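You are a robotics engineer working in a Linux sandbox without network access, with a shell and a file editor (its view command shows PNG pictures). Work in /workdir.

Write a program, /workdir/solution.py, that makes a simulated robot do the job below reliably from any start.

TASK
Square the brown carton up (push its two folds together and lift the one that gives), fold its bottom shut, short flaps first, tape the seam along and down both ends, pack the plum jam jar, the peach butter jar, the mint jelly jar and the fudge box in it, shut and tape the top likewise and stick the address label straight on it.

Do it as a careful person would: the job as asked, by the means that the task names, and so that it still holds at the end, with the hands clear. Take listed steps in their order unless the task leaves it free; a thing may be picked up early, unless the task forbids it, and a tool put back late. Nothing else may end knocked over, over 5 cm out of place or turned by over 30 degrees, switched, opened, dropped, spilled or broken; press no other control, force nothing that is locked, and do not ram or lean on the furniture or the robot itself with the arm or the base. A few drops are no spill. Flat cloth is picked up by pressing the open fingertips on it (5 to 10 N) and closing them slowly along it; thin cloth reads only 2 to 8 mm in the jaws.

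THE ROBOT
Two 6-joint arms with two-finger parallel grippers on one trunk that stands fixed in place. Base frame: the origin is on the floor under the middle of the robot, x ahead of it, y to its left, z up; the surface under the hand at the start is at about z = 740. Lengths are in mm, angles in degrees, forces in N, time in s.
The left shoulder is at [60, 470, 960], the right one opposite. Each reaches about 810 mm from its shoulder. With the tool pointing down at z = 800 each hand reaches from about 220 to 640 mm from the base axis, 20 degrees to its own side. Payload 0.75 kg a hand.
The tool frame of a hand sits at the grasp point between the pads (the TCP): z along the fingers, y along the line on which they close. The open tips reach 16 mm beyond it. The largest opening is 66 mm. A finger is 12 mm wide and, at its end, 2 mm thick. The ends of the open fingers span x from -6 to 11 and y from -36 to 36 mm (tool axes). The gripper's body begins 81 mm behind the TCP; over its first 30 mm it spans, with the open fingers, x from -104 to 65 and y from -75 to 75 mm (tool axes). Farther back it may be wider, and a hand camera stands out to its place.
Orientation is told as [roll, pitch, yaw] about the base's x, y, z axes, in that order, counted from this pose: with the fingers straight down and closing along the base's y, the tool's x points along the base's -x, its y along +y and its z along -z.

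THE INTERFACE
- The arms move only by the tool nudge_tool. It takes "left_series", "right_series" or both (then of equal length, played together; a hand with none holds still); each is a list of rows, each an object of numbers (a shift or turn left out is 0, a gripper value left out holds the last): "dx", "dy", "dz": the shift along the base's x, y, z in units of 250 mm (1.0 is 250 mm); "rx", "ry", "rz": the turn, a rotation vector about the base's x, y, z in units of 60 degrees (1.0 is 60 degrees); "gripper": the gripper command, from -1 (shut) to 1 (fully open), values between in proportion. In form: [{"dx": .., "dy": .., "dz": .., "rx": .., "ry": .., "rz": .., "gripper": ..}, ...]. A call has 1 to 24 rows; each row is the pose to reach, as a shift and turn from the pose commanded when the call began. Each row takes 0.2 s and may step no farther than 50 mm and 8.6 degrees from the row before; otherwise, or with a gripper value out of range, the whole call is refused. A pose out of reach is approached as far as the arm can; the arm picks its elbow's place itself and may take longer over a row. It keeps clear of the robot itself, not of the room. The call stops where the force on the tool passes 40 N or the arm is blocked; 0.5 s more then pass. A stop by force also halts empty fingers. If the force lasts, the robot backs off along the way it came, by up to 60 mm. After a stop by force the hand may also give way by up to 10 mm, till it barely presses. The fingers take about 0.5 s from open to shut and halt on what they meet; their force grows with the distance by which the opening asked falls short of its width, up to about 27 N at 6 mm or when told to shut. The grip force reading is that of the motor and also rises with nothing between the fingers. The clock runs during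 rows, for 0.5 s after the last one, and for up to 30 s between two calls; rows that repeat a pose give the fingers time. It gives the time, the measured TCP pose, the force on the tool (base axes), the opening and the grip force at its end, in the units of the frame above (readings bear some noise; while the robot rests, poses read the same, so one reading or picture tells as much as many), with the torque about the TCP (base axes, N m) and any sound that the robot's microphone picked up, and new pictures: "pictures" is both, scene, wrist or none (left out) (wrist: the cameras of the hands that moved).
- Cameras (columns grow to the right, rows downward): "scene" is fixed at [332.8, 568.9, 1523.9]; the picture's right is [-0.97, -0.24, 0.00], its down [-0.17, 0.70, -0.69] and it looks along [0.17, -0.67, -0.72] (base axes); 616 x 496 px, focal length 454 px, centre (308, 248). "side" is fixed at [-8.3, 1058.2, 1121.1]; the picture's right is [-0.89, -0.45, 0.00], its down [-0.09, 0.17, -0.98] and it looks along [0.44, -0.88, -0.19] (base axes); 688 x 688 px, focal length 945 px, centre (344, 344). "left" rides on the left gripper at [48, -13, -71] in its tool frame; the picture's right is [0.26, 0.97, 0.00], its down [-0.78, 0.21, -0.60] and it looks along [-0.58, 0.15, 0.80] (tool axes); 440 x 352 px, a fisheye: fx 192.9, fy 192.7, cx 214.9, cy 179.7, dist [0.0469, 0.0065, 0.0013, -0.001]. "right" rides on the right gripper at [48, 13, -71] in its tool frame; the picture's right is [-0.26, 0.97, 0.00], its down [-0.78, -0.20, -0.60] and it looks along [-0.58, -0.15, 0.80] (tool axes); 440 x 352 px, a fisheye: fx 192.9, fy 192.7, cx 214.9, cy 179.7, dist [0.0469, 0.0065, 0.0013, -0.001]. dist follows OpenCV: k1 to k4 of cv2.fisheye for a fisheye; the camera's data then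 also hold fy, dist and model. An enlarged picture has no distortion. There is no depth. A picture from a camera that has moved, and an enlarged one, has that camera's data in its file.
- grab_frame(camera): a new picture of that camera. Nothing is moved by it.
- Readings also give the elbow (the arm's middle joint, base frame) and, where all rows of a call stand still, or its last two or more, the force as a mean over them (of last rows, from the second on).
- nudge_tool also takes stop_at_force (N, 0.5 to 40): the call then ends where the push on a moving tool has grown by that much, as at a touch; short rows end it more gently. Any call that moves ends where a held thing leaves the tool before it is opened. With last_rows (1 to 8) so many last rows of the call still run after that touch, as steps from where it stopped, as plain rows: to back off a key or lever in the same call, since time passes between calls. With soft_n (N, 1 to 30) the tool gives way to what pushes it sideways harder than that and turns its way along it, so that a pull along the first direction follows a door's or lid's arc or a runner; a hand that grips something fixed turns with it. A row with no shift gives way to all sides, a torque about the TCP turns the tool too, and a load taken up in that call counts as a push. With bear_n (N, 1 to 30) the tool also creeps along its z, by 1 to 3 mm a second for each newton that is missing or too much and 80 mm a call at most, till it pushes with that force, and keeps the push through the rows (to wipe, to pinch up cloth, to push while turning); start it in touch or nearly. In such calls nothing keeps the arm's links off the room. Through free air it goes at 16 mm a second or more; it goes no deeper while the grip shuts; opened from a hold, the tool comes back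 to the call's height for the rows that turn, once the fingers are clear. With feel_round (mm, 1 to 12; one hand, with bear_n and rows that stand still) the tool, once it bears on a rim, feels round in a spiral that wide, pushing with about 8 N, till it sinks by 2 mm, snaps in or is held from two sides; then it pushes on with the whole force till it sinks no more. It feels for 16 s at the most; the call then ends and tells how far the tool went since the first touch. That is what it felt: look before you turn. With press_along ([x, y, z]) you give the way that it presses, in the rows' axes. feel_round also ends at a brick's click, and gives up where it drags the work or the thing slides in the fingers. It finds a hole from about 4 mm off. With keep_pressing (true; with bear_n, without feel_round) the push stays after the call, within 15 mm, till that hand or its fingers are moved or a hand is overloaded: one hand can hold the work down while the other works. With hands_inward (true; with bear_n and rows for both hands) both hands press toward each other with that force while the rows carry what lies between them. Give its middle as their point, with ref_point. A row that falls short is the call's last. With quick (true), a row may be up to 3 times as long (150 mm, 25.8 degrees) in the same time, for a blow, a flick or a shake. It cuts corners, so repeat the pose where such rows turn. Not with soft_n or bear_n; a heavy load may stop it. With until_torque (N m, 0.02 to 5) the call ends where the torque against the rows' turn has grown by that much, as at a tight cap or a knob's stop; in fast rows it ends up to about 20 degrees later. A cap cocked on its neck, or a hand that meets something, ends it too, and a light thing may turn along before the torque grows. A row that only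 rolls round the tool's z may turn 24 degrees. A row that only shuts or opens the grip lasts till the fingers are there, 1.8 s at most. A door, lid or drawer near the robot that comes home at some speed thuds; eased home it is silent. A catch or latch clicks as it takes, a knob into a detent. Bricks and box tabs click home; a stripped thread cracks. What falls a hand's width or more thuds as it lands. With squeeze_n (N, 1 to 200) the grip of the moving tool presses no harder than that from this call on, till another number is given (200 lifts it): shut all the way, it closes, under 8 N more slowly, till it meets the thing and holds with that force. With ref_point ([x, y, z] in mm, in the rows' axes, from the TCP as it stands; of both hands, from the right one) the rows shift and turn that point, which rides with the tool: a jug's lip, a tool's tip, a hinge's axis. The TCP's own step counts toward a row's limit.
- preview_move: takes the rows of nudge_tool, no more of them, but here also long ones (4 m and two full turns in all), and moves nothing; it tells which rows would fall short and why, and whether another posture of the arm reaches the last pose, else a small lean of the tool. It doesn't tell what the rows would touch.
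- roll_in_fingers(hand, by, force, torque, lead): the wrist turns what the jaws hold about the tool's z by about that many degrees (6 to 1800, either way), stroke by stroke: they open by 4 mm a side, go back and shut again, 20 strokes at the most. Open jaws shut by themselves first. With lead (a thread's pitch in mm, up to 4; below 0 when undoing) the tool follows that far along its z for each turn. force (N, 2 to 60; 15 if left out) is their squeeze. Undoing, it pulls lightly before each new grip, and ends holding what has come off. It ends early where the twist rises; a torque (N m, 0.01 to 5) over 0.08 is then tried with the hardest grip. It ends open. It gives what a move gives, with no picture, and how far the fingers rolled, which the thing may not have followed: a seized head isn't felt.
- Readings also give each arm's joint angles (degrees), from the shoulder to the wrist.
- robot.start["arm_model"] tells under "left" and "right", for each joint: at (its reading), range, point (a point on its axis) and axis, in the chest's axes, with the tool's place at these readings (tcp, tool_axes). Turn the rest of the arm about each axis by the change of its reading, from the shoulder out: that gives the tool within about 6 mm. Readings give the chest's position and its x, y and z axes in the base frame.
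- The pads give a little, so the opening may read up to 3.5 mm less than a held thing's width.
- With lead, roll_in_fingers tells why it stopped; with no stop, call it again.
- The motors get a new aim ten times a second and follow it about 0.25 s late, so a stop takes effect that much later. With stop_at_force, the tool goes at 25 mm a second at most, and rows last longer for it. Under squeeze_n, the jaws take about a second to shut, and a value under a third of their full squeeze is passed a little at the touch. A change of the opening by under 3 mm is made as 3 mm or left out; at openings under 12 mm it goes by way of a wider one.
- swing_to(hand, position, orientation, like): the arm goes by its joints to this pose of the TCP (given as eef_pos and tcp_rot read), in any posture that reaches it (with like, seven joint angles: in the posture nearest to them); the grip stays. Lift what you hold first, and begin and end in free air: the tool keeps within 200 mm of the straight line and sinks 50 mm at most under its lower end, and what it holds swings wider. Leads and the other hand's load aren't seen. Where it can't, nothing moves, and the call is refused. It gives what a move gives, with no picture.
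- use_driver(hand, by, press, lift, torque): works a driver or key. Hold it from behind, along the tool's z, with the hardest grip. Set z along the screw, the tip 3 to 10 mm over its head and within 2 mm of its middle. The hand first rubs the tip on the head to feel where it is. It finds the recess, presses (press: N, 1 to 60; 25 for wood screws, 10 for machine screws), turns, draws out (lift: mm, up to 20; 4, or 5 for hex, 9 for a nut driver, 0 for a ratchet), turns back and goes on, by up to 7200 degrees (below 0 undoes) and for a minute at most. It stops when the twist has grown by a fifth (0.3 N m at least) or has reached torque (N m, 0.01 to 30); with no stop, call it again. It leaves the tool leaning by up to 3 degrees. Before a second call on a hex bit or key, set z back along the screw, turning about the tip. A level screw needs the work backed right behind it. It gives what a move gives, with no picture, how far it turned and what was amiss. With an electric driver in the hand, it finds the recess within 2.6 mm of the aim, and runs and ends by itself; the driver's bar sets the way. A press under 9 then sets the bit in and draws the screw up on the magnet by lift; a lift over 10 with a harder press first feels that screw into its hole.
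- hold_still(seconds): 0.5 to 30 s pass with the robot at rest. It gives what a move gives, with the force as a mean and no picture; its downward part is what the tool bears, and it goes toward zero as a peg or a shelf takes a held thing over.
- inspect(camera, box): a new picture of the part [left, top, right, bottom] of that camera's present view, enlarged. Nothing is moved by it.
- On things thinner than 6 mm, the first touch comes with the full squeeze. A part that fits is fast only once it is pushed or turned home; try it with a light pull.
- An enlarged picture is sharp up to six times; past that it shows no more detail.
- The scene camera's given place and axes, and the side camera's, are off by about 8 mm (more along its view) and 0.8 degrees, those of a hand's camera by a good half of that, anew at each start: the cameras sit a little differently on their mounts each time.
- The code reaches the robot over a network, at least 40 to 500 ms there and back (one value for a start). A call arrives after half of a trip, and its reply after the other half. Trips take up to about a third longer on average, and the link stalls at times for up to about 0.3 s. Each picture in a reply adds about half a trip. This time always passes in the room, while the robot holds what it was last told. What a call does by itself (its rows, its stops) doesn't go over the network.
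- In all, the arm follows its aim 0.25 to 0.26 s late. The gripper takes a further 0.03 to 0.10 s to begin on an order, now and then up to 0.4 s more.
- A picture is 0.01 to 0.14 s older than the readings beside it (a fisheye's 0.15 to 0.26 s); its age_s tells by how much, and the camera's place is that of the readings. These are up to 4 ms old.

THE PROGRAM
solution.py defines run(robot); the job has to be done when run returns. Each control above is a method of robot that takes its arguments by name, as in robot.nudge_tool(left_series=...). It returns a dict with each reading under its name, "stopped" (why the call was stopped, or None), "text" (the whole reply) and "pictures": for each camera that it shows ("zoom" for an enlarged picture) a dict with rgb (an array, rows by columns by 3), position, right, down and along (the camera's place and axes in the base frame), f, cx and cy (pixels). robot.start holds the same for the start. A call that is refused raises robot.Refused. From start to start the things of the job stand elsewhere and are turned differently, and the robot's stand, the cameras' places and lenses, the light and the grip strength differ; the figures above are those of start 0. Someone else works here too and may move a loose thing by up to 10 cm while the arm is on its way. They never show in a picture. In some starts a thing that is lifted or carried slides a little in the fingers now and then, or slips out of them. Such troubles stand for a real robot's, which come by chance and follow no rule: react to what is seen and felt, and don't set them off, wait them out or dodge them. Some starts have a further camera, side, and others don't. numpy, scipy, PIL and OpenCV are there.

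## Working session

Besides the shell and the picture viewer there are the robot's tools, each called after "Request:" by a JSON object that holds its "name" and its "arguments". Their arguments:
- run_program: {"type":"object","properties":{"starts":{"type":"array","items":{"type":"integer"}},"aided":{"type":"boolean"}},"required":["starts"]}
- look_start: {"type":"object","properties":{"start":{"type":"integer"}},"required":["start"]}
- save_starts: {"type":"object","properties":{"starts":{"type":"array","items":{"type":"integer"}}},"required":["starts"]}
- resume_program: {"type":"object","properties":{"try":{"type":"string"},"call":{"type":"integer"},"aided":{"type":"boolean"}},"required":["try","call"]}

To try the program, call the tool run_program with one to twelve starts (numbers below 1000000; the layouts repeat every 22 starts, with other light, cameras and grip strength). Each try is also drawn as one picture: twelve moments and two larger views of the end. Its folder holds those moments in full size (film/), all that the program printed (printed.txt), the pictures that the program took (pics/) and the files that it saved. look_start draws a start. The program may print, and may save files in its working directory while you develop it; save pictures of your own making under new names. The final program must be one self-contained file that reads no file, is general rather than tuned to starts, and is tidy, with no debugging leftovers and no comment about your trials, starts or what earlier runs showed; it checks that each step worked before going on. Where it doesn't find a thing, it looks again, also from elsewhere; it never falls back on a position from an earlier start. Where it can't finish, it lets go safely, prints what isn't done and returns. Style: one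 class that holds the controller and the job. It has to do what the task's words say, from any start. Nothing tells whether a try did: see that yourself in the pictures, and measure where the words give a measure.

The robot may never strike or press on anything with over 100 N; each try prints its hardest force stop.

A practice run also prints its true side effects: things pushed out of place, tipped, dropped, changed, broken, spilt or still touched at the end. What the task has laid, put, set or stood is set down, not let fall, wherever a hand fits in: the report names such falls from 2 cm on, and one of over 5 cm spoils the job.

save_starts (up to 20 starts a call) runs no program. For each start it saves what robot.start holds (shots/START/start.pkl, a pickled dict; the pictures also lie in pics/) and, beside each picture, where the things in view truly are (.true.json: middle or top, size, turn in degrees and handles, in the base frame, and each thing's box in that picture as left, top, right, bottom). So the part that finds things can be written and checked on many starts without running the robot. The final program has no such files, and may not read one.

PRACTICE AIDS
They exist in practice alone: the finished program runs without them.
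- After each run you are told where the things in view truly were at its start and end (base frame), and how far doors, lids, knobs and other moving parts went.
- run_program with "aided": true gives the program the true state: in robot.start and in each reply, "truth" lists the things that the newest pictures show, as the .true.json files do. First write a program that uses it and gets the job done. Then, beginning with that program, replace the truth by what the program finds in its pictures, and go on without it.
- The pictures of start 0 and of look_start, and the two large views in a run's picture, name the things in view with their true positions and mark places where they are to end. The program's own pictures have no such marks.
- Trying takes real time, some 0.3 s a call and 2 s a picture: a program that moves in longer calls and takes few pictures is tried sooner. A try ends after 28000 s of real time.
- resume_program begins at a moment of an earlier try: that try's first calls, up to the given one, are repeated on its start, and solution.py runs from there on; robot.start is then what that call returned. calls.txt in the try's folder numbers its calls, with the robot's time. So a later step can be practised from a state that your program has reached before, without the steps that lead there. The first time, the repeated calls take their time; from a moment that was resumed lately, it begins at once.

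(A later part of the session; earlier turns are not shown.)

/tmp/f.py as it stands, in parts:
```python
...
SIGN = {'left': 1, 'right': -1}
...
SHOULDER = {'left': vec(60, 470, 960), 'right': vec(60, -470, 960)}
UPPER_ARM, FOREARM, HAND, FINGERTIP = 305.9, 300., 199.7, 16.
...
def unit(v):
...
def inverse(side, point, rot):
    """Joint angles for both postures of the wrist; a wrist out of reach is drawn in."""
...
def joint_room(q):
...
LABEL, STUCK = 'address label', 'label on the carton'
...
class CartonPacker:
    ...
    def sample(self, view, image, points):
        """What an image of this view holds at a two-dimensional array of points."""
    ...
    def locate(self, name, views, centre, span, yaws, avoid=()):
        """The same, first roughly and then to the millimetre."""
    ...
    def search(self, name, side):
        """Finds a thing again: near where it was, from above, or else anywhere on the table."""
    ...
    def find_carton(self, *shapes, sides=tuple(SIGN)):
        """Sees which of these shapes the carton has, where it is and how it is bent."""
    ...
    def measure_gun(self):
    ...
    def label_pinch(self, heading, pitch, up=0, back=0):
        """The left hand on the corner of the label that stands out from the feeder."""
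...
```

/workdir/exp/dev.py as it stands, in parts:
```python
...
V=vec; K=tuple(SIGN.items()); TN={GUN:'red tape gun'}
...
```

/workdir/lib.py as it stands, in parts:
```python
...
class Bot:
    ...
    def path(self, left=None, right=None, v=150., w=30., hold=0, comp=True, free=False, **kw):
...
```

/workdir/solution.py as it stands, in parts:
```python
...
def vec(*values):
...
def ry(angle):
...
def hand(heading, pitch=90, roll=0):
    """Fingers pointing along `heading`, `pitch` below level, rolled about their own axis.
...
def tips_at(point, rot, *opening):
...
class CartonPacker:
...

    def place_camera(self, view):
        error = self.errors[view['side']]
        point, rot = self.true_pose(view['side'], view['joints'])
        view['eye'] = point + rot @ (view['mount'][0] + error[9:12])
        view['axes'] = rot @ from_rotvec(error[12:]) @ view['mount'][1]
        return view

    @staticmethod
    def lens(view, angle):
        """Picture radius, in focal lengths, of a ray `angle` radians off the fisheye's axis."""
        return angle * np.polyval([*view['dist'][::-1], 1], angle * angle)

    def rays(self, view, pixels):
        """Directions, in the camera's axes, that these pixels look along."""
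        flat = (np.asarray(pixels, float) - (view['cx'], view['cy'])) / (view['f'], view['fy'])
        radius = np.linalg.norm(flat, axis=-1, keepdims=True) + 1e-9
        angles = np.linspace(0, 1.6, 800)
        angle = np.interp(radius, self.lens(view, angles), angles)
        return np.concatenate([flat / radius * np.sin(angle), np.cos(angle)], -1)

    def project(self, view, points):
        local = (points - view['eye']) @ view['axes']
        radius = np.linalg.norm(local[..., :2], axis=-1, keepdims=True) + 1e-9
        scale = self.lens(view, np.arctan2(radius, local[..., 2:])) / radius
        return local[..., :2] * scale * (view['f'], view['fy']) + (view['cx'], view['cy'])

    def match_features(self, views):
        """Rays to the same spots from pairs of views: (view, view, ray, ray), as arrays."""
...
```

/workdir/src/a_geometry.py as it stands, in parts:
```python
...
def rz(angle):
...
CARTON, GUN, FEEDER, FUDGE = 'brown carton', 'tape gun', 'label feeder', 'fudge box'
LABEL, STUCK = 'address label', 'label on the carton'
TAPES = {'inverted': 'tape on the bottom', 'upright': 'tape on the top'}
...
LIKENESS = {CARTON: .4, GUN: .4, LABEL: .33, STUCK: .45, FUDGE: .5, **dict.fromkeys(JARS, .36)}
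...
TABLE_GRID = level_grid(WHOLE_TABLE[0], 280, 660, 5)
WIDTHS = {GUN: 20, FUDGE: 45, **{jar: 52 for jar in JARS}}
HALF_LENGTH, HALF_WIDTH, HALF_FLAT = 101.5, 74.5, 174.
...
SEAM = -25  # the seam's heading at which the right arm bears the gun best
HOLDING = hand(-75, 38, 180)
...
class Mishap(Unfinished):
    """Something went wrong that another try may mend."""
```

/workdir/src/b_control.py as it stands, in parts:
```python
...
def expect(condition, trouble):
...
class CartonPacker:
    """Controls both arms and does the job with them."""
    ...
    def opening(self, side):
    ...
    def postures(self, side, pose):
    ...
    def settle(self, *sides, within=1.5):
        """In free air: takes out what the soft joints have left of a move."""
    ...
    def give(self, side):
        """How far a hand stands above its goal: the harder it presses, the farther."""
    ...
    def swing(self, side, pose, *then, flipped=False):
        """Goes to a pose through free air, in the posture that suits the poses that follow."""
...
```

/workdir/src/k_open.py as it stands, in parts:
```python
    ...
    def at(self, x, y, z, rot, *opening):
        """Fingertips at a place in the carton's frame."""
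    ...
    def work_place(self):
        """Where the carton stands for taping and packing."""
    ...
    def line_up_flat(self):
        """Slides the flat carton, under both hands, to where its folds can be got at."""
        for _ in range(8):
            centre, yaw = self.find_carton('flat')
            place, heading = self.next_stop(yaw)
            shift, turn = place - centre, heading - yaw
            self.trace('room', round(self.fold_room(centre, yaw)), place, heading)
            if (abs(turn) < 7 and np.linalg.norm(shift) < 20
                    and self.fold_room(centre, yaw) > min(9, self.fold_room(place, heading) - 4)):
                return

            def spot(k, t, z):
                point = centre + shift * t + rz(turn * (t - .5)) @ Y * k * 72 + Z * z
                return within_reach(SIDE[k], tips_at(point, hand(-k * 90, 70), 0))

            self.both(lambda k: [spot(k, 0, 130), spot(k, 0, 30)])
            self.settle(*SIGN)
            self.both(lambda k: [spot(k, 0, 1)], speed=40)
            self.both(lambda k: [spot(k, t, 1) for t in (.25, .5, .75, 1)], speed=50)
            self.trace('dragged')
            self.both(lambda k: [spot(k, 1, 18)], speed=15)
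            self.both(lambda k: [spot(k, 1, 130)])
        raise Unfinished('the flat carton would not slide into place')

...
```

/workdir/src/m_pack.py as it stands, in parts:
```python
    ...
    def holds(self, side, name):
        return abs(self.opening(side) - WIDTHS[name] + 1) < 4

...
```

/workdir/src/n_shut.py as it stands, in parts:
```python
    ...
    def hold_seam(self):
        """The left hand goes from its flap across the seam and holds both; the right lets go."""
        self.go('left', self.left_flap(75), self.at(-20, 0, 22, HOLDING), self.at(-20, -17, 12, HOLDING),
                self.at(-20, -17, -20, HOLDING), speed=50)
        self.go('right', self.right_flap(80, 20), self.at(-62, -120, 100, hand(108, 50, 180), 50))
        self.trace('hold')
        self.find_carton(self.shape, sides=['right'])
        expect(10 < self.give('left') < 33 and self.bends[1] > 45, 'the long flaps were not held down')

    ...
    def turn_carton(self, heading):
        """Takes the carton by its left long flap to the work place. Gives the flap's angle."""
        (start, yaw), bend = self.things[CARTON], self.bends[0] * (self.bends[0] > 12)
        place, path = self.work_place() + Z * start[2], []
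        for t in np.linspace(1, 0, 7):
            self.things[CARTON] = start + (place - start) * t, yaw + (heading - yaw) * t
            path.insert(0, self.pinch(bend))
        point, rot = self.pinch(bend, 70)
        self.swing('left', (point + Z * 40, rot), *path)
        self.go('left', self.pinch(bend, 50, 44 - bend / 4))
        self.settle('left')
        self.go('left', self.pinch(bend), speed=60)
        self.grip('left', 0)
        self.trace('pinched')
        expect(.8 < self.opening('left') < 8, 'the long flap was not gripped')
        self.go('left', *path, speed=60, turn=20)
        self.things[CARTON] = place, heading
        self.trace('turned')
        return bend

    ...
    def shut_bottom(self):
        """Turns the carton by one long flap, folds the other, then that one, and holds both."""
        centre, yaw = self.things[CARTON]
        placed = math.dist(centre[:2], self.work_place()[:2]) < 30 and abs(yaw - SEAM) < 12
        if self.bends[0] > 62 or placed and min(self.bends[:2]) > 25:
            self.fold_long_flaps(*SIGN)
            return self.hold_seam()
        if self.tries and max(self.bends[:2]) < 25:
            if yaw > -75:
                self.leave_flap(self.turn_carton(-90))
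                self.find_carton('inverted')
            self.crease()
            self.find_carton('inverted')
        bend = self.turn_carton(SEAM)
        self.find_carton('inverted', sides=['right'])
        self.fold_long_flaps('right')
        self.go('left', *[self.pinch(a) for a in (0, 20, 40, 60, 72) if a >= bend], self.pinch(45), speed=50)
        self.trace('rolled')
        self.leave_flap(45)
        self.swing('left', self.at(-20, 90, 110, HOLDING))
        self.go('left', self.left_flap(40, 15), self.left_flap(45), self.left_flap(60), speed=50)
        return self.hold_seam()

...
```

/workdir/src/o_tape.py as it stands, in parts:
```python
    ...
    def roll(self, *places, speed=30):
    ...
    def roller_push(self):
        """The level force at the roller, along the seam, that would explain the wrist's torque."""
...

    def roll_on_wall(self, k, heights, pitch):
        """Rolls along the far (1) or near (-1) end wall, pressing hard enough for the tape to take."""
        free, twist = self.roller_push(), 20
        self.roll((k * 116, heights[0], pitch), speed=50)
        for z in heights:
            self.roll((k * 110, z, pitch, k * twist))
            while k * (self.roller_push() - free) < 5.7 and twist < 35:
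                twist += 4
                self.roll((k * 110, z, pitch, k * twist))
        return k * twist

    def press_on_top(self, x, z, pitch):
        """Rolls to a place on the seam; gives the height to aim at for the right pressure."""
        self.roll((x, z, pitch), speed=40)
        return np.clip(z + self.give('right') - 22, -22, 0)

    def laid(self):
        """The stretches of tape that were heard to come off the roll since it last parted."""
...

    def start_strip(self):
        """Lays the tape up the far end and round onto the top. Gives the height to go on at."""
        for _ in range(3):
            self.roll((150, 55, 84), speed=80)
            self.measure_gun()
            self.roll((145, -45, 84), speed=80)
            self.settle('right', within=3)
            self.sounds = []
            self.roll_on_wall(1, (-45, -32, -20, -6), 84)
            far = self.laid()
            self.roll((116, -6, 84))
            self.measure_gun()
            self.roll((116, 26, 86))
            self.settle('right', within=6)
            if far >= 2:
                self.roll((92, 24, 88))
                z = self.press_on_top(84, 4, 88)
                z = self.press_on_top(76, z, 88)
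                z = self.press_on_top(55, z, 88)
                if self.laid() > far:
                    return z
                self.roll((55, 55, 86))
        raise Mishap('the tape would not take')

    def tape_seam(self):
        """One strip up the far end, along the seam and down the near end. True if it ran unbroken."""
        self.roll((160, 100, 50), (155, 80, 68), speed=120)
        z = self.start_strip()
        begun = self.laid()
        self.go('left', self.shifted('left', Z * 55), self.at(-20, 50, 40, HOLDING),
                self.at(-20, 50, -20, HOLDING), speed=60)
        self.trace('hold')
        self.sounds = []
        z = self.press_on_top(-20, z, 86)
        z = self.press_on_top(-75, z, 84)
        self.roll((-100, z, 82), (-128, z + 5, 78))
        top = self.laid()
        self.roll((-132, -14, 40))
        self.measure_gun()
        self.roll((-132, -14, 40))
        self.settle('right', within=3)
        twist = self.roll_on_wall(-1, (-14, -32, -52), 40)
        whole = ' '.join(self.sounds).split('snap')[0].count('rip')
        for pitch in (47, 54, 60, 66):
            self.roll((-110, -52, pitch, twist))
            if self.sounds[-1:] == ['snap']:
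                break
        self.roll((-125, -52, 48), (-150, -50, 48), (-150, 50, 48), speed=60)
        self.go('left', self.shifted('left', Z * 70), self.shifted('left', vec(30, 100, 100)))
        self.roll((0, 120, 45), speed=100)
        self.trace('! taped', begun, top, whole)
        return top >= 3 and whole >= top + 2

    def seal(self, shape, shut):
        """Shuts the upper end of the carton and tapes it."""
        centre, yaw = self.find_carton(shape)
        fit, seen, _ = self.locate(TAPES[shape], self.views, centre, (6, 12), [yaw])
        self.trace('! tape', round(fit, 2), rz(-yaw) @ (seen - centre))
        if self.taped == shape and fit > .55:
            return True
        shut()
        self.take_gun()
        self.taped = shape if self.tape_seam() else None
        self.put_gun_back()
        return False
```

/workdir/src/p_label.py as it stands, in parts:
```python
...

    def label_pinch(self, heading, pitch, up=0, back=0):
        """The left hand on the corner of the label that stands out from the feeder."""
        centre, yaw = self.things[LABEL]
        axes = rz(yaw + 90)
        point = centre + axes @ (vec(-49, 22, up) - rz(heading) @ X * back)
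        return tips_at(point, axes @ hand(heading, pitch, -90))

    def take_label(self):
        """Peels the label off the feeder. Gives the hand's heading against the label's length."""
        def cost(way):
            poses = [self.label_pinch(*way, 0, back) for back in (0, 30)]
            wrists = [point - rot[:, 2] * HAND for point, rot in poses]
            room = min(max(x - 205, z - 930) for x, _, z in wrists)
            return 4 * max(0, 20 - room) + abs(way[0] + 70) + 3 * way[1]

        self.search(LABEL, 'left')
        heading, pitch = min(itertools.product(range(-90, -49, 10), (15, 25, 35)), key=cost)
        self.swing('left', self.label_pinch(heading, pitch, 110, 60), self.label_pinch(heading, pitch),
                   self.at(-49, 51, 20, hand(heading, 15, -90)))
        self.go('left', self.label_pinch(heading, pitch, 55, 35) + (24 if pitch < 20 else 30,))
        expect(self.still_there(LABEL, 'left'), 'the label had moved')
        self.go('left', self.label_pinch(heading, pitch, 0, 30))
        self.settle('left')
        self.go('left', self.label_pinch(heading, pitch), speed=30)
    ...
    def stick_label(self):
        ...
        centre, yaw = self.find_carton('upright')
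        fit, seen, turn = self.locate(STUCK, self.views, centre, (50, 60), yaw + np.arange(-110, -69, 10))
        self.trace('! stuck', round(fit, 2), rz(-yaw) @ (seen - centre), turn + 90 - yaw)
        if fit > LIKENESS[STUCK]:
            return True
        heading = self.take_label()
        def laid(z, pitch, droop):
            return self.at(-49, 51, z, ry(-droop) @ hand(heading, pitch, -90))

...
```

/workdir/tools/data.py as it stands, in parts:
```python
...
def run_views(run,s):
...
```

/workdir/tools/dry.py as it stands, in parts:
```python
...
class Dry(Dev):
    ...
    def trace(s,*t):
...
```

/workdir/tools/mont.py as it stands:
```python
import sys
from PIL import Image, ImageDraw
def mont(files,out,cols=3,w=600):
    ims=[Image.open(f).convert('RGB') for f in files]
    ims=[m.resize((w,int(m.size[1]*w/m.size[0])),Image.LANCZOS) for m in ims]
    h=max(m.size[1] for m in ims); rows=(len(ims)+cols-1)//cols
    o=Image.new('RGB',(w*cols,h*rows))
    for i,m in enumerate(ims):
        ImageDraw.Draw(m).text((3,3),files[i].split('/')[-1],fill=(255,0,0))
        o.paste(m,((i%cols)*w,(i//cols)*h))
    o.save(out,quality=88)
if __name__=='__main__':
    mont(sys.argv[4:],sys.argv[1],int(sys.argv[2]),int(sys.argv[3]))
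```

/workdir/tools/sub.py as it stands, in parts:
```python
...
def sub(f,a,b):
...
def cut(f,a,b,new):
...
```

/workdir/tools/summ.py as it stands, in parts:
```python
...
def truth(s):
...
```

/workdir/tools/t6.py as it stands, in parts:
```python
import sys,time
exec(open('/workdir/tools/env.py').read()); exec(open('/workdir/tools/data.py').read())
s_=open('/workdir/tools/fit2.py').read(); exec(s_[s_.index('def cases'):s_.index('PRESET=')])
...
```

```bash
cd /workdir && cat tools/env.py | head -30; cat tools/dry.py | head -70; cat tools/sub.py
```

```text
import glob
exec(''.join(open(f).read() for f in sorted(glob.glob('/workdir/src/[a-y]_*.py')))+'\nST=None\n'+open('/workdir/exp/dev.py').read())
# kinematic dry run of the whole job on a layout: ideal robot, ideal world
import sys,os; sys.path.insert(0,'/workdir/tools')
exec(open('/workdir/tools/env.py').read()); from summ import truth
os.chdir('/tmp')
class Dry(Dev):
    def is_bare(s,spot): return True
    def search(s,n,a): pass
    def balance_colours(s,v): pass
    def find_all(s,views):
        for n in ITEMS+(GUN,FEEDER,LABEL): x=s.truth[TN.get(n,n)]; s.things[n]=V(*x['centre']),x['yaw']
        s.things[CARTON]=carton_truth(s.truth,'flat',0); return 1
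    def opening(s,a): return 3
    def __init__(s,n):
        s.truth={}; s.fresh={}; s.saved=[]; s.cams={}
        for m in range(n%22,40,22): s.truth.update(truth(m))
        s.truth.setdefault('red tape gun',dict(centre=[439,s.truth[CARTON]['centre'][1]-345,769],yaw=6))
        if FEEDER not in s.truth: s.truth[FEEDER]=dict(centre=[420,s.truth[CARTON]['centre'][1]+298,777],yaw=-90)
        f=s.truth[FEEDER]; s.truth[LABEL]=dict(centre=V(*f['centre'][:2],815)+rz(f['yaw']+90)@V(-26,0,0),yaw=f['yaw'])
        s.reply={'stopped':None,'text':'','time':0}
        for a in SIGN: s.reply.update({a+'_joint angles':np.insert(TOUR[-1],2,0),a+'_opening':50,a+'_contact_force':[0]*3,a+'_wrist_torque':[0]*3})
        r=s.reply; CartonPacker.__init__(s,type('R',(),dict(start=r,Refused=KeyError,hold_still=0))()); s.notes=[]; s.nflat=0; s.hits={}
    def where(s): return [f.name for f in traceback.extract_stack() if f.name not in('go','move','both','shift','grip','swing','swing_joints','where','check','roll','settle','lower','press_on_top','roll_on_wall','carry','carry_over','set_down','rise','let_go','tour')][-1]
    def check(s,a,q,extra=''):
        w=[]
        if joint_room(q)<2: w.append('limit%d'%np.argmin(np.minimum(q-JOINT_LOW,JOINT_HIGH-q)))
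        if abs(q[4])<8: w.append('singular')
        if shoulder_load(q,s.payload[a])>13: w.append('load')
        p,R=forward(a,q); wr=p-R[:,2]*HAND
        if np.linalg.norm(wr-SHOULDER[a])>602: w.append('far')
        o=hand_outline(a,(p,R),30)
        if ((o[:,0]<190)&(o[:,2]<845)).any(): w.append('platform')
        if wr[0]<200 and wr[2]<925 and s.where()!='survey': w.append('body')
        if np.linalg.norm((wr-SHOULDER[a])[:2])<150 and s.where()!='survey': w.append('base')
        for n in (GUN,FEEDER)+ITEMS:
            if n in s.things and not (n==GUN and (s.payload[a]>.3 or 'gun' in s.where())) and not (n in ITEMS and s.where() in('pick','put_in','set_aside','come_to','turn_box') and (n in s.packed or n==s.cur)) and not (n==FEEDER and s.where()=='take_label'):
                c=s.clearance(o,[m for m in s.things if m!=n])
                if c<0: k=(s.where(),n[:5],[f.lineno for f in traceback.extract_stack() if f.name==s.where()][-1]); s.hits[k]=min(s.hits.get(k,0),round(c))
        for x in w:
            x='%s/%s:%s'%(s.where(),a[0],x)
            if x not in s.notes: s.notes.append(x)
    def setq(s,a,q): s.aim[a]=q; s.reply[a+'_joint angles']=np.insert(q,2,0)
    def move(s,speed=150.,turn=35.,hold=0,options=None,**paths):
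        rows=CartonPacker.plan_rows(s,paths,max(speed,100),35)
        for r in rows:
            for a in paths: s.check(a,r[a][0]); s.setq(a,r[a][0])
        return True
    def swing_joints(s,a,q): s.check(a,q); s.setq(a,q); return True
    def go(s,a,*w,**k):
        if traceback.extract_stack()[-2].name=='swing': s.notes.append('via:'+s.where()[:9])
        return s.move(**{a:w},**k)
    def look(s,a): pass
    cur=None
    def pick(s,n): s.cur=n; return Dev.pick(s,n)
    def call(s,*a,**k): pass
    def locate(s,*a): s.nst=getattr(s,'nst',0)+1; return s.nst>1,V(0,0,0),0
    def recover(s): raise Unfinished('mishap')
    def calibrate(s,v): return 999
    def tips(s,a):
        s.nt=getattr(s,'nt',0)+1; return V(0,SIGN[a]*(175 if s.nt<3 else 170),0)
    def span(s): return 155 if s.shape!='flat' else CartonPacker.span(s)
    def holds(s,a,n): return True
    def still_there(s,n,a): return True
    def measure_gun(s): s.gun_grip=V(40,0,-3),ry(0)@RG
    def trace(s,*t):
        if 'MISHAP' in t[0]: s.notes.append(str(t))
        if 0: s.notes.append(' '.join(str(x)[:24] for x in t))
        if t[0]=='picked' and t[3]: s.notes.append('awkward%d '%t[3]+t[1][:4])
        if t[0]=='turned' and s.shape in('upright','flat') : s.notes.append('turnbox')
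    def give(s,a): return 15
    def laid(s): s.nl=getattr(s,'nl',0)+3; return s.nl
def _p(f): return '/workdir/'+(f if '/' in f else 'src/'+f)
def sub(f,a,b):
    s=open(_p(f)).read()
    if a not in s: return print('NOT FOUND',f,repr(a[:70]))
    open(_p(f),'w').write(s.replace(a,b))
def cut(f,a,b,new):
    s=open(_p(f)).read(); i=s.find(a); j=s.find(b,i+1) if b else len(s)
    if i<0 or j<0:
        open('/tmp/lost.txt','a').write(new); return print('NOT FOUND (kept in /tmp/lost.txt)',f,repr(a[:50]),i,j)
    open(_p(f),'w').write(s[:i]+new+s[j:])
def add(f,new): open(_p(f),'a').write(new)
```

```bash
cd /workdir && for s in 132 133 136 50 139 141 148 149 151 152 153; do echo "--- $s"; ./lg 86 $s | grep -E -B3 -A3 '! taped' | grep -E 'carton' | cut -c1-60 | tr '\n' ' '; echo;  ./lg 86 $s | grep -A1 -E '^hold .* o(49|50|51)$' | grep -E 'carton|hold' | cut -c1-50 | tr '\n' ' '; echo; ./lg 86 $s | grep -E '^hold' | grep -oE 'o2[0-9]$|o1[0-9]$' | tr '\n' ' '; done
```

```text
--- 132
! carton inverted [403.4 4.1 -24.4 0.2] [94. 69. 85. 27.] 0. 
hold | l e[2 -5 19] F[1 0 14] o0 | r e[1 2 0] F[3  ! carton inverted [402.8 3.7 -24.1 0.9] [93. 91. 9 hold | l e[3 -5 19] F[1 0 11] o0 | r e[3 2 -2] F[3 ! carton inverted [403.6 3.6 -23.9 1.2] [78. 90. 1 
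o22 --- 133
! carton inverted [415.7 -2. -22.5 0.5] [76. 69. 85. 49.] 0. ! carton upright [407.1 0.4 -24.2 -1.8] [94. 67. 86. 85.] 0. 
hold | l e[2 -5 19] F[2 -1 14] o0 | r e[1 2 0] F[3 ! carton inverted [408.7 2.4 -24.6 0.6] [92. 90. 9 hold | l e[1 -5 18] F[-1 1 13] o0 | r e[1 0 -1] F[ ! carton upright [407.2 -1.1 -24. -1.3] [92. 89. 9 
o22 o22 --- 136
! carton inverted [396.8 3.7 -23.2 -0.6] [50. 69. 85. 85.] 0 ! carton upright [404.7 -4.6 -25.1 -0.6] [96. 66. 92. 92.] 0 
hold | l e[3 -6 21] F[0 1 17] o0 | r e[0 4 -2] F[2 ! carton inverted [397.5 4.2 -23.1 0.5] [92. 90. 1 hold | l e[3 -5 21] F[-2 3 16] o0 | r e[1 2 -4] F[ ! carton upright [404.7 -5.6 -25. -0.1] [92. 89. 1 
o22 o22 --- 50
! carton inverted [402. 0.8 -24.7 0.2] [94. 68. 85. 85.] 0.8 ! carton upright [412. -6.6 -25.7 -0.6] [75. 67. 86. 86.] 0. 
hold | l e[2 -6 23] F[1 -2 16] o0 | r e[2 4 0] F[2 ! carton inverted [400.5 1.2 -24.6 0.8] [93. 92. 1 hold | l e[3 -8 23] F[-1 2 13] o0 | r e[1 0 0] F[3 ! carton upright [411.1 -6.8 -25.8 -0.7] [92. 89.  
o22 o22 --- 139
! carton inverted [397.3 -1.8 -24.8 -0. ] [94. 71. 85. 92.]  ! carton inverted [384.2 3.7 -23.7 -0.4] [52. 70. 91. 91.] 0 ! carton upright [407.8 -8.9 -24.7 -0.9] [95. 68. 86. 91.] 0 
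hold | l e[1 -6 20] F[1 0 14] o0 | r e[1 2 2] F[3  ! carton inverted [396.8 -2.5 -24.6 0.5] [93. 91.  hold | l e[2 -5 20] F[0 1 12] o0 | r e[1 1 -3] F[3 ! carton inverted [397.8 -2. -24.8 0.5] [93. 90. 9 hold | l e[2 -4 20] F[1 -1 14] o0 | r e[0 0 0] F[2 ! carton inverted [396.5 -3.2 -24.6 0.5] [94. 90.  hold | l e[3 -6 20] F[-1 2 14] o0 | r e[0 1 -4] F[ ! carton upright [407.2 -9.7 -24.4 -0.5] [93. 90.  hold | l e[4 -4 20] F[-1 2 14] o0 | r e[0 2 -1] F[ ! carton upright [407.4 -9.6 -24.4 -0.6] [93. 90.  hold | l e[3 -5 20] F[-2 2 15] o0 | r e[-1 3 -2] F ! carton upright [407.6 -9.5 -24.6 -0.4] [92. 90.  hold | l e[4 -6 20] F[-3 4 14] o0 | r e[0 1 -1] F[ ! carton upright [407.8 -9.5 -24.4 -0.2] [93. 90.  
o22 o23 o22 --- 141
! carton inverted [411.4 0. -21.9 0.5] [50. 69. 85. 85.] 0.8 ! carton upright [409.2 -2.5 -25.4 -1.5] [96. 67. 92. 92.] 0 
hold | l e[3 -5 21] F[-1 2 15] o0 | r e[1 1 -1] F[ ! carton inverted [403.8 3.7 -23.8 0.9] [93. 90. 9 hold | l e[1 -4 21] F[-3 2 14] o0 | r e[1 1 -1] F[ ! carton upright [409. -3.1 -24.9 -0.6] [94. 92. 1 
o22 o22 --- 148
! carton inverted [405.2 -0.9 -23.6 -0.1] [78. 70. 86. 86.]  ! carton upright [405.6 -6.6 -23.8 -1.5] [77. 68. 86. 86.] 0 
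hold | l e[1 -5 20] F[1 0 15] o0 | r e[2 1 -1] F[3 ! carton inverted [402.3 -0.5 -24. 0.7] [88. 91. 9 hold | l e[5 -8 21] F[-2 0 15] o0 | r e[0 -2 0] F[ ! carton upright [405.5 -8.5 -23.6 -0.7] [94. 92.  
o22 o22 --- 149
! carton inverted [399. 2.4 -24. 0.2] [52. 69. 85. 90.] 0.79 ! carton inverted [387.3 7.4 -22.8 0.1] [53. 69. 90. 91.] 0. ! carton upright [409.1 -9.6 -24.6 -1.1] [94. 67. 85. 85.] 0 ! carton upright [409.2 -9.6 -24.6 -1.2] [94. 66. 85. 85.] 0 ! carton upright [409.1 -9.5 -24.7 -1.3] [95. 67. 91. 91.] 0 
hold | l e[3 -6 22] F[2 -1 16] o0 | r e[1 1 -1] F[ ! carton inverted [398.3 2.6 -23.3 0.4] [94. 91. 1 hold | l e[2 -4 22] F[0 -1 14] o0 | r e[2 1 -1] F[ ! carton inverted [398.4 2. -23.4 0.5] [78. 90. 12 hold | l e[5 -6 22] F[-3 2 15] o0 | r e[3 1 -1] F[ ! carton upright [409.2 -10.1 -24.5 -0.5] [93. 90. hold | l e[3 -7 22] F[-2 3 16] o0 | r e[0 2 -1] F[ ! carton upright [409.8 -10.6 -24.5 -0.1] [76. 91. hold | l e[3 -5 22] F[-3 2 14] o0 | r e[2 2 -3] F[ ! carton upright [409.7 -9.9 -24.1 -0.4] [77. 91.  
o22 o22 o22 o22 o22 --- 151
! carton inverted [402.8 2.2 -22.9 0.7] [75. 68. 86. 85.] 0. ! carton upright [411.3 -10.3 -26.1 -1.7] [98. 36. 92. 93.]  
hold | l e[2 -7 24] F[0 1 18] o0 | r e[2 0 -1] F[2 ! carton inverted [402.5 3.1 -22.2 1.6] [92. 89. 9 hold | l e[4 -7 24] F[-2 2 16] o0 | r e[1 3 -2] F[ ! carton upright [410.7 -10.2 -26. -1.6] [93. 90.  
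o22 o22 --- 152
! carton inverted [401.1 -1.3 -24.5 -0.7] [51. 71. 87. 92.]  ! carton upright [406.9 -7.7 -26.4 -1.5] [94. 36. 92. 92.] 0 
hold | l e[2 -4 18] F[1 0 14] o0 | r e[-1 1 0] F[2 ! carton inverted [400.8 -2.2 -24.1 0.6] [89. 91.  hold | l e[2 -5 17] F[-2 1 12] o0 | r e[1 1 -2] F[ ! carton upright [407.2 -9.1 -25.9 -0.2] [89. 92.  
o22 o22 --- 153
! carton inverted [403.5 -2.8 -21. 1.3] [52. 71. 92. 89.] 0. ! carton upright [407.5 -14.2 -25.2 -1.9] [96. 37. 92. 92.]  
hold | l e[2 -6 23] F[0 1 15] o0 | r e[0 1 -3] F[3 ! carton inverted [400.6 -1.7 -21.8 2. ] [87. 90.  hold | l e[4 -7 22] F[-2 3 15] o0 | r e[0 2 0] F[2 ! carton upright [406.8 -14.5 -24.5 -1.5] [91. 93. 
o22 o22 
```

```bash
cd /workdir && cat > /tmp/t.py <<'E'
import sys; sys.path.insert(0,'/workdir/tools')
exec(open('/workdir/tools/env.py').read()); from summ import truth
b=CartonPacker.__new__(CartonPacker); b.errors={s:np.zeros(15) for s in SIGN}
for n in range(22):
    t={}
    for m in range(n,160,22):
        try: t.update(truth(m))
        except Exception as e: pass
    if LABEL not in t: print(n,'none'); continue
    c=V(*t[LABEL]['centre']); y=t[LABEL]['yaw']; b.things={LABEL:(c,y)}
    o=[]
    for h in (-90,-70,-50,-30,-10):
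        ps=[b.label_pinch(h,15,110,60),b.label_pinch(h,15,0,30),b.label_pinch(h,15)]
        r=[min(joint_room(inverse('left',*p)[i]) for p in ps) for i in (0,1)]
        w=ps[1][0]-ps[1][1][:,2]*HAND
        o.append('%4d/%4d w%3d d%3d'%(*r,w[0],np.linalg.norm((w-SHOULDER['left'])[:2])))
    print(n,c[:2],y,' | '.join(o))
E
python3 /tmp/t.py
```

```text
0 [457. 285.] -54.0   23/  23 w264 d204 |    3/  11 w206 d159 |   16/  16 w173 d178 |   33/  31 w167 d245 |   31/  22 w190 d327
1 [415. 330.] -90.0   31/  12 w366 d328 |   34/  22 w284 d248 |   17/  17 w212 d165 |    1/   1 w159 d 99 |    2/   2 w131 d104
2 [415. 380.] -90.0   28/   7 w366 d350 |   33/  17 w284 d273 |   23/  23 w212 d190 |    5/   5 w159 d111 |   -3/ -10 w131 d 76
3 [407. 449.] -56.0   33/  19 w220 d232 |   15/  15 w161 d149 |   -1/  -1 w124 d 74 |   -2/  -2 w116 d 73 |   15/  15 w136 d148
4 [395. 330.] -128.0    6/ -14 w516 d466 |   19/  -1 w443 d406 |   30/  10 w361 d334 |   34/  21 w280 d255 |   19/  19 w210 d172
5 [415. 480.] -90.0   17/  -3 w366 d408 |   28/   7 w284 d340 |   34/  18 w212 d263 |   21/  21 w159 d181 |    4/   4 w131 d102
6 [365. 430.] -90.0   23/   2 w316 d337 |   32/  11 w234 d269 |   26/  18 w162 d194 |    9/   9 w109 d112 |   -6/ -15 w 81 d 31
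7 [365. 330.] -90.0   33/  12 w316 d282 |   27/  20 w234 d204 |   10/  10 w162 d121 |   -6/ -16 w109 d 49 |    0/   0 w 81 d 79
8 [432. 367.] -122.0    4/ -16 w528 d489 |   18/  -2 w451 d428 |   29/  10 w368 d356 |   33/  22 w290 d275 |   22/  22 w224 d193
9 [500. 290.] -65.0   32/  32 w345 d287 |   24/  24 w277 d218 |   -4/  17 w230 d188 |   24/  24 w208 d218 |   32/  32 w216 d288
10 [384. 447.] -103.0   12/  -8 w394 d412 |   23/   2 w312 d352 |   33/  12 w232 d281 |   27/  20 w166 d202 |    9/   9 w121 d119
11 [359. 278.] -85.0   34/  20 w287 d236 |   15/  15 w207 d153 |   -1/  -1 w139 d 79 |   -1/  -1 w 92 d 80 |   16/  16 w 70 d153
12 [458. 337.] -96.0   25/   6 w436 d398 |   31/  19 w353 d319 |   32/  30 w278 d236 |   14/  14 w218 d162 |   -3/   5 w182 d128
13 [365. 430.] -90.0   23/   2 w316 d337 |   32/  11 w234 d269 |   26/  18 w162 d194 |    9/   9 w109 d112 |   -6/ -15 w 81 d 31
14 [354. 247.] -72.0   18/  18 w226 d167 |    1/   1 w153 d 98 |    1/   1 w 98 d 98 |   18/  18 w 67 d167 |   34/  21 w 64 d250
15 [326. 241.] -86.0   26/  23 w258 d200 |    8/   8 w178 d118 |   -5/ -16 w110 d 63 |    5/   5 w 61 d105 |   23/  23 w 38 d186
16 [492. 388.] -77.0   28/  15 w385 d363 |   33/  27 w309 d280 |   23/  23 w248 d202 |    8/  10 w211 d151 |   13/  13 w201 d164
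17 [403. 290.] -95.0   31/  13 w376 d327 |   34/  23 w294 d246 |   17/  17 w219 d164 |    1/   1 w160 d102 |    4/   4 w125 d113
18 [453. 209.] -119.0   17/   0 w536 d476 |   25/  15 w458 d398 |   31/  28 w375 d315 |   30/  30 w298 d238 |   10/  17 w235 d188
19 [453. 482.] -127.0  -19/ -40 w570 d568 |    0/ -21 w496 d522 |   15/  -5 w414 d462 |   26/   8 w333 d390 |   32/  21 w264 d310
20 [423. 294.] -85.0   32/  19 w351 d302 |   28/  28 w271 d219 |   11/  11 w203 d144 |    0/   2 w156 d112 |   14/  14 w134 d156
21 [365. 430.] -90.0   23/   2 w316 d337 |   32/  11 w234 d269 |   26/  18 w162 d194 |    9/   9 w109 d112 |   -6/ -15 w 81 d 31
```

```bash
cd /workdir && cp -r src old/src_run86 && cat > /tmp/ed.py <<'E'
exec(open('/workdir/tools/sub.py').read())
cut('o_tape.py','    def roll_on_wall(','    def press_on_top(','''    def roll_on_wall(self, k, heights, pitch):
        """Rolls along the far (1) or near (-1) end wall, pressing hard enough for the tape to take."""
        free, twist, push = self.roller_push(), 20, 5.7 if k > 0 else 8
        self.roll((k * 116, heights[0], pitch), speed=50)
        for z in heights:
            self.roll((k * 110, z, pitch, k * twist))
            while k * (self.roller_push() - free) < push and twist < 32:
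                twist += 4
                self.roll((k * 110, z, pitch, k * twist))
        return k * twist

''')
cut('o_tape.py','    def start_strip(','    def tape_seam(','''    def start_strip(self):
        """Lays the tape up the far end and round onto the top. Gives the height to go on at."""
        self.roll((160, 100, 50), (155, 80, 68), (150, 55, 84), speed=100)
        self.measure_gun()
        self.roll((145, -45, 84), speed=80)
        self.settle('right', within=3)
        self.sounds = []
        self.roll_on_wall(1, (-45, -32, -20, -6), 84)
        far = self.laid()
        self.roll((116, -6, 84))
        self.measure_gun()
        self.roll((116, 26, 86))
        self.settle('right', within=6)
        if far >= 2:
            self.roll((92, 24, 88))
            z = self.press_on_top(84, 4, 88)
            z = self.press_on_top(76, z, 88)
            z = self.press_on_top(55, z, 88)
            if self.laid() > far:
                return z
            self.roll((55, 55, 86))
        self.roll((150, 55, 84), (160, 100, 50), speed=80)
        raise Mishap('the tape would not take')

''')
sub('o_tape.py','''        self.roll((160, 100, 50), (155, 80, 68), speed=120)
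        z = self.start_strip()
        begun = self.laid()
''','''        z = self.start_strip()
        self.trace('! begun', self.laid())
''')
sub('o_tape.py',"self.at(-20, 50, -20, HOLDING), speed=60)","self.at(-20, 50, -26, HOLDING), speed=60)")
sub('o_tape.py',"self.trace('! taped', begun, top, whole)","self.trace('! taped', top, whole)")
cut('o_tape.py',"        fit, seen, _ = self.locate(TAPES","        shut()",'''        taped = self.locate(TAPES[shape], self.views, centre, (6, 12), [yaw])[0] > .55
        self.trace('! tape', round(self.locate(TAPES[shape], self.views, centre, (6, 12), [yaw])[0], 2))
        if taped and self.taped == shape:
            return True
        if taped:
            self.bends = np.full(4, 90)
''')
sub('n_shut.py',"self.at(-20, -17, -20, HOLDING), speed=50)","self.at(-20, -17, -26, HOLDING), speed=50)")
sub('n_shut.py',"expect(10 < self.give('left') < 33 and","expect(14 < self.give('left') < 39 and")
sub('n_shut.py',"placed = math.dist(centre[:2], self.work_place()[:2]) < 30 and abs(yaw - SEAM) < 12",
 "placed = max(math.dist(centre[:2], self.work_place()[:2]) / 3, abs(yaw - SEAM)) < 11 + 2 * self.tries")
sub('m_pack.py',"return abs(self.opening(side) - WIDTHS[name] + 1) < 4","return abs(self.opening(side) - WIDTHS[name] + 1) < (6 if name == GUN else 4)")
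sub('a_geometry.py',"WIDTHS = {GUN: 20,","WIDTHS = {GUN: 23,")
sub('k_open.py',"for _ in range(8):\n            centre, yaw = self.find_carton('flat')","for _ in range(12):\n            centre, yaw = self.find_carton('flat')")
sub('k_open.py','''                return

            def spot(''','''                return
            if abs(turn) < 8 and np.linalg.norm(shift) < 20:  # the soft arms take up much of a small drag
                shift, turn = shift * 1.7, turn * 1.7

            def spot(''')
cut('p_label.py',"            wrists = [","        self.swing('left'",'''            wrists = [point - rot[:, 2] * HAND for point, rot in poses]
            room = min(max(x - 205, z - 930) for x, _, z in wrists)
            joints = min(joint_room(self.postures('left', pose)[0])
                         for pose in poses + [self.label_pinch(*way, 110, 60)])
            return 4 * max(0, 20 - room) + 5 * max(0, 14 - joints) + abs(way[0] + 70) + 3 * way[1]

        self.search(LABEL, 'left')
        heading, pitch = min(itertools.product(range(-100, -39, 10), (15, 25, 35)), key=cost)
''')
sub('p_label.py','''        fit, seen, turn = self.locate(STUCK, self.views, centre, (50, 60), yaw + np.arange(-110, -69, 10))
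        self.trace('! stuck', round(fit, 2), rz(-yaw) @ (seen - centre), turn + 90 - yaw)
        if fit > LIKENESS[STUCK]:
''','''        found = self.locate(STUCK, self.views, centre, (50, 60), yaw + np.arange(-110, -69, 10))
        self.trace('! stuck', round(found[0], 2), rz(-yaw) @ (found[1] - centre), found[2] + 90 - yaw)
        if found[0] > LIKENESS[STUCK]:
''')
E
python3 /tmp/ed.py; cat > /tmp/t.py <<'E'
import sys; sys.path.insert(0,'/workdir/tools')
exec(open('/workdir/tools/env.py').read()); from summ import truth
b=CartonPacker.__new__(CartonPacker); b.errors={s:np.zeros(15) for s in SIGN}; self=b
def cost(way):
    poses = [self.label_pinch(*way, 0, back) for back in (0, 30)]
    wrists = [point - rot[:, 2] * HAND for point, rot in poses]
    room = min(max(x - 205, z - 930) for x, _, z in wrists)
    joints = min(joint_room(self.postures('left', pose)[0]) for pose in poses + [self.label_pinch(*way, 110, 60)])
    return 4 * max(0, 20 - room) + 5 * max(0, 14 - joints) + abs(way[0] + 70) + 3 * way[1],round(room),round(joints)
for n in range(22):
    t={}
    for m in range(n,160,22):
        try: t.update(truth(m))
        except Exception as e: pass
    c=V(*t[LABEL]['centre']); y=t[LABEL]['yaw']; b.things={LABEL:(c,y)}
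    w=min(itertools.product(range(-100, -39, 10), (15, 25, 35)), key=cost); print(n,w,cost(w)[1:],end='; ')
E
python3 /tmp/t.py; grep -h '^label' runs/08[4-6]*/log.txt | cut -c1-14 | sort | uniq -c
```

```text
0 (-80, 15) (28, 16); 1 (-70, 15) (79, 34); 2 (-70, 15) (79, 34); 3 (-100, 15) (52, 34); 4 (-70, 15) (229, 20); 5 (-70, 15) (79, 29); 6 (-70, 15) (29, 32); 7 (-70, 15) (29, 28); 8 (-70, 15) (240, 19); 9 (-70, 15) (73, 25); 10 (-70, 15) (107, 24); 11 (-80, 15) (42, 25); 12 (-70, 15) (149, 32); 13 (-70, 15) (29, 32); 14 (-90, 15) (22, 18); 15 (-90, 15) (54, 27); 16 (-70, 15) (104, 33); 17 (-70, 15) (89, 35); 18 (-70, 15) (248, 26); 19 (-50, 15) (210, 15); 20 (-70, 15) (67, 29); 21 (-70, 15) (29, 32);      12 label -70 15 |
```

```bash
cd /workdir && cat > /tmp/ed.py <<'E'
exec(open('/workdir/tools/sub.py').read())
cut('p_label.py','    def label_pinch(','    def take_label(','''    @staticmethod
    def label_corner(heading):
        """Where the fingertips go on the label, so that the fingers keep off the feeder."""
        return vec(min(-49, -38.5 + .15 * heading), 22, 0)

    def label_pinch(self, heading, pitch, up=0, back=0):
        """The left hand on the corner of the label that stands out from the feeder."""
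        centre, yaw = self.things[LABEL]
        axes = rz(yaw + 90)
        point = centre + axes @ (self.label_corner(heading) + Z * up - rz(heading) @ X * back)
        return tips_at(point, axes @ hand(heading, pitch, -90))

''')
sub('p_label.py','range(-100, -39, 10)','range(-90, -39, 10)')
sub('p_label.py',"return self.at(-49, 51, z, ry(-droop) @ hand(heading, pitch, -90))","return self.at(*self.label_corner(heading) + (0, 29, z), ry(-droop) @ hand(heading, pitch, -90))")
E
python3 /tmp/ed.py; ls view pics | head -60; grep -l . runs/00[1-5]*/solution.py | head -3; grep -n "inspect" runs/00[1-3]*/solution.py | head
```

```text
pics:

view:
a.jpg
b.jpg
scenes.jpg
runs/003_start0/solution.py
runs/004_start2/solution.py
runs/005_start2/solution.py
4:    r=robot.inspect(camera='side', box=[20,220,180,380])
6:    robot.inspect(camera='side', box=[140,220,300,380])
7:    robot.inspect(camera='side', box=[80,330,240,470])
8:    robot.inspect(camera='side', box=[180,290,320,430])
9:    robot.inspect(camera='side', box=[370,320,530,440])
10:    robot.inspect(camera='side', box=[170,420,370,590])
11:    robot.inspect(camera='side', box=[340,400,510,530])
12:    robot.inspect(camera='scene', box=[230,220,400,390])
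13:    robot.inspect(camera='scene', box=[200,370,340,496])
14:    robot.inspect(camera='right', box=[100,90,240,250])
```

```bash
cd /workdir && ls runs/003_start0/pics runs/004_start2/pics runs/005_start2/pics; python3 tools/mont.py view/a.jpg 2 600 $(ls runs/003_start0/pics/*zoom*.png | head -4)
```

```text
ls: cannot access 'runs/003_start0/pics': No such file or directory
ls: cannot access 'runs/004_start2/pics': No such file or directory
ls: cannot access 'runs/005_start2/pics': No such file or directory
ls: cannot access 'runs/003_start0/pics/*zoom*.png': No such file or directory
Traceback (most recent call last):
  File "/workdir/tools/mont.py", line 13, in <module>
    mont(sys.argv[4:],sys.argv[1],int(sys.argv[2]),int(sys.argv[3]))
    ~~~~^^^^^^^^^^^^^^^^^^^^^^^^^^^^^^^^^^^^^^^^^^^^^^^^^^^^^^^^^^^^
  File "/workdir/tools/mont.py", line 6, in mont
    h=max(m.size[1] for m in ims); rows=(len(ims)+cols-1)//cols
ValueError: max() iterable argument is empty
```

View /workdir/view/a.jpg

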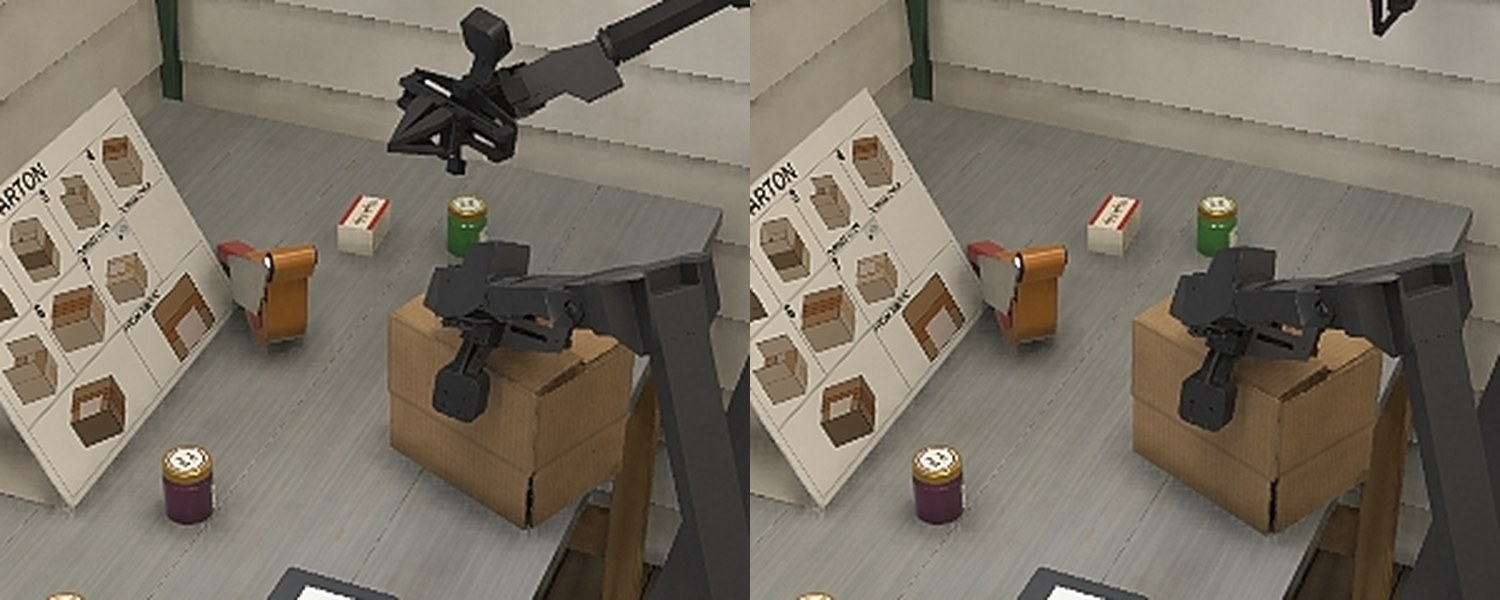

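```bash
cd /workdir && cat tools/data.py; cat > tools/tapeview.py <<'E'
# usage: tapeview.py RUN starts... -> unfolded near wall | top | far wall of each taped carton
import sys; exec(open('/workdir/tools/env.py').read()); exec(open('/workdir/tools/data.py').read())
def unfolded(b,views,c,yaw):
    out=[]
    for k in (-1,0,1):
        if k: g=np.array([[(k*103.5,y,-d) for d in (range(96,0,-1) if k<0 else range(0,96))] for y in range(75,-75,-1)],float); n=V(k,0,0)
        else: g=np.array([[(x,y,1) for x in range(-103,103)] for y in range(75,-75,-1)],float); n=Z
        g=c+g@rz(yaw).T; n=rz(yaw)@n
        v=max(views,key=lambda v:unit(v['eye']-g.mean((0,1)))@n)
        im=b.sample(v,v['rgb'],g)
        if unit(v['eye']-g.mean((0,1)))@n<.1: im=im*0
        if k: im=im.copy(); im[::6,(46 if k<0 else 50)]=255
        out.append(im)
    return np.hstack(out)
ims=[]
for s in sys.argv[2:]:
    b,views=run_views(int(sys.argv[1]),int(s))
    for step,nxt in (('bottom','tip1'),('top','label'),('label','x')):
        vs=[v for v in views if v['step']==step and v['by'] in('find_carton','<listcomp>','tape_ends','far_look')]
        f=[v for v in vs if 'fit' in v]
        if not f: continue
        (c,yaw),_=f[-1]['fit']; vs=[v for v in vs if v['time']>=f[-2]['time']]
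        if step=='top' and any(v['step']=='label' for v in views) and '-a' not in sys.argv[0]: pass
        im=np.ascontiguousarray(unfolded(b,vs,c,yaw)); cv2.putText(im,'%s %s'%(s,step),(2,12),0,.45,(255,255,0),1); ims.append(im)
while len(ims)%3: ims.append(ims[0]*0)
cv2.imwrite('/workdir/view/a.jpg',np.vstack([np.hstack(ims[i:i+3]) for i in range(0,len(ims),3)])[...,::-1])
E
python3 tools/tapeview.py 86 133 136 139 148 149 152 153
```

```text
import sys; sys.path.insert(0,'/workdir/tools')
exec(open('/workdir/tools/tcal.py').read().split("if __name__")[0]); from summ import truth as shot_truth
from PIL import Image
def run_views(run,s):
    ds=[pickle.load(open(f,'rb')) for f in sorted(glob.glob('/workdir/runs/%03d_start%d/views*.pkl'%(run,s)))]; b=offline(); b.errors=ds[0]['errors']; b.table_tint=ds[0].get('tint'); b.gauge=ds[0].get('gauge')
    return b,[b.place_camera(v) for d in ds for v in d['views']]
def tours():
    E=pickle.load(open('/workdir/data/errors.pkl','rb'))
    for n in (2,3,14):
        b=offline(); b.errors=E[n]; vs,t=tour(b,n); yield n,b,vs,{**shot_truth(n),**t}
    for f in sorted(glob.glob('/workdir/runs/*/views.pkl')):
        r,s=f.split('/')[3].split('_start'); b,vs=run_views(int(r),int(s)); vs=[v for v in vs if v['by']=='survey'][:26]
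        if vs and int(s) not in tours.seen:
            tours.seen.add(int(s)); t=dict(shot_truth(int(s)%22)) if int(s)<22 else {}
            for v in vs: t.update(v['truth'])
            yield int(s),b,vs,t
tours.seen={2,3,14}
def sheet(ims,cols,path='/workdir/view/a.jpg'):
    h,w=ims[0].shape[:2]; M=np.zeros((h*((len(ims)-1)//cols+1),w*cols,3),'u1')
    for i,m in enumerate(ims): M[i//cols*h:][:h,i%cols*w:][:,:w]=m if m.ndim==3 else m[...,None]
    Image.fromarray(M).save(path,quality=88)
def draw(b,v,solids,col,im=None):
    im=v['rgb'].copy() if im is None else im
    for _,c in solids:
        n=len(c); prs=[(i,j) for i in range(n) for j in range(i) if (n==8 and bin(i^j).count('1')==1) or (n==4 and i^j!=3) or (n>8 and i-j==2)]
        for i,j in prs: cv2.polylines(im,[(b.project(v,np.linspace(c[i],c[j],9))*16).astype(np.int32)],False,col,1,cv2.LINE_AA,4)
    return im
def load(run,s):
    b,vs=run_views(run,s); b.table_tint={s:np.zeros(3) for s in SIGN}; b.balance_colours(vs[:26]); return b,vs
def surveys(first=79):
    for f in sorted(glob.glob('/workdir/runs/*/views.pkl')):
        r,s=map(int,f.split('/')[3].split('_start'))
        if r<first: continue
        b,al=run_views(r,s); vs=[v for v in al if v['step']=='survey' and v['by'] in('tour','survey')][:28 if r>=84 else 26]
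        t={}
        for v in vs: t.update(v['truth'])
        if len(vs)<20 or not all(j in t for j in JARS): continue
        b.table_tint={k:np.zeros(3) for k in SIGN}; b.balance_colours(vs)
        if b.gauge is None: b.gauge=vec(0,0,0)
        yield (r,s),b,vs,t,al
```

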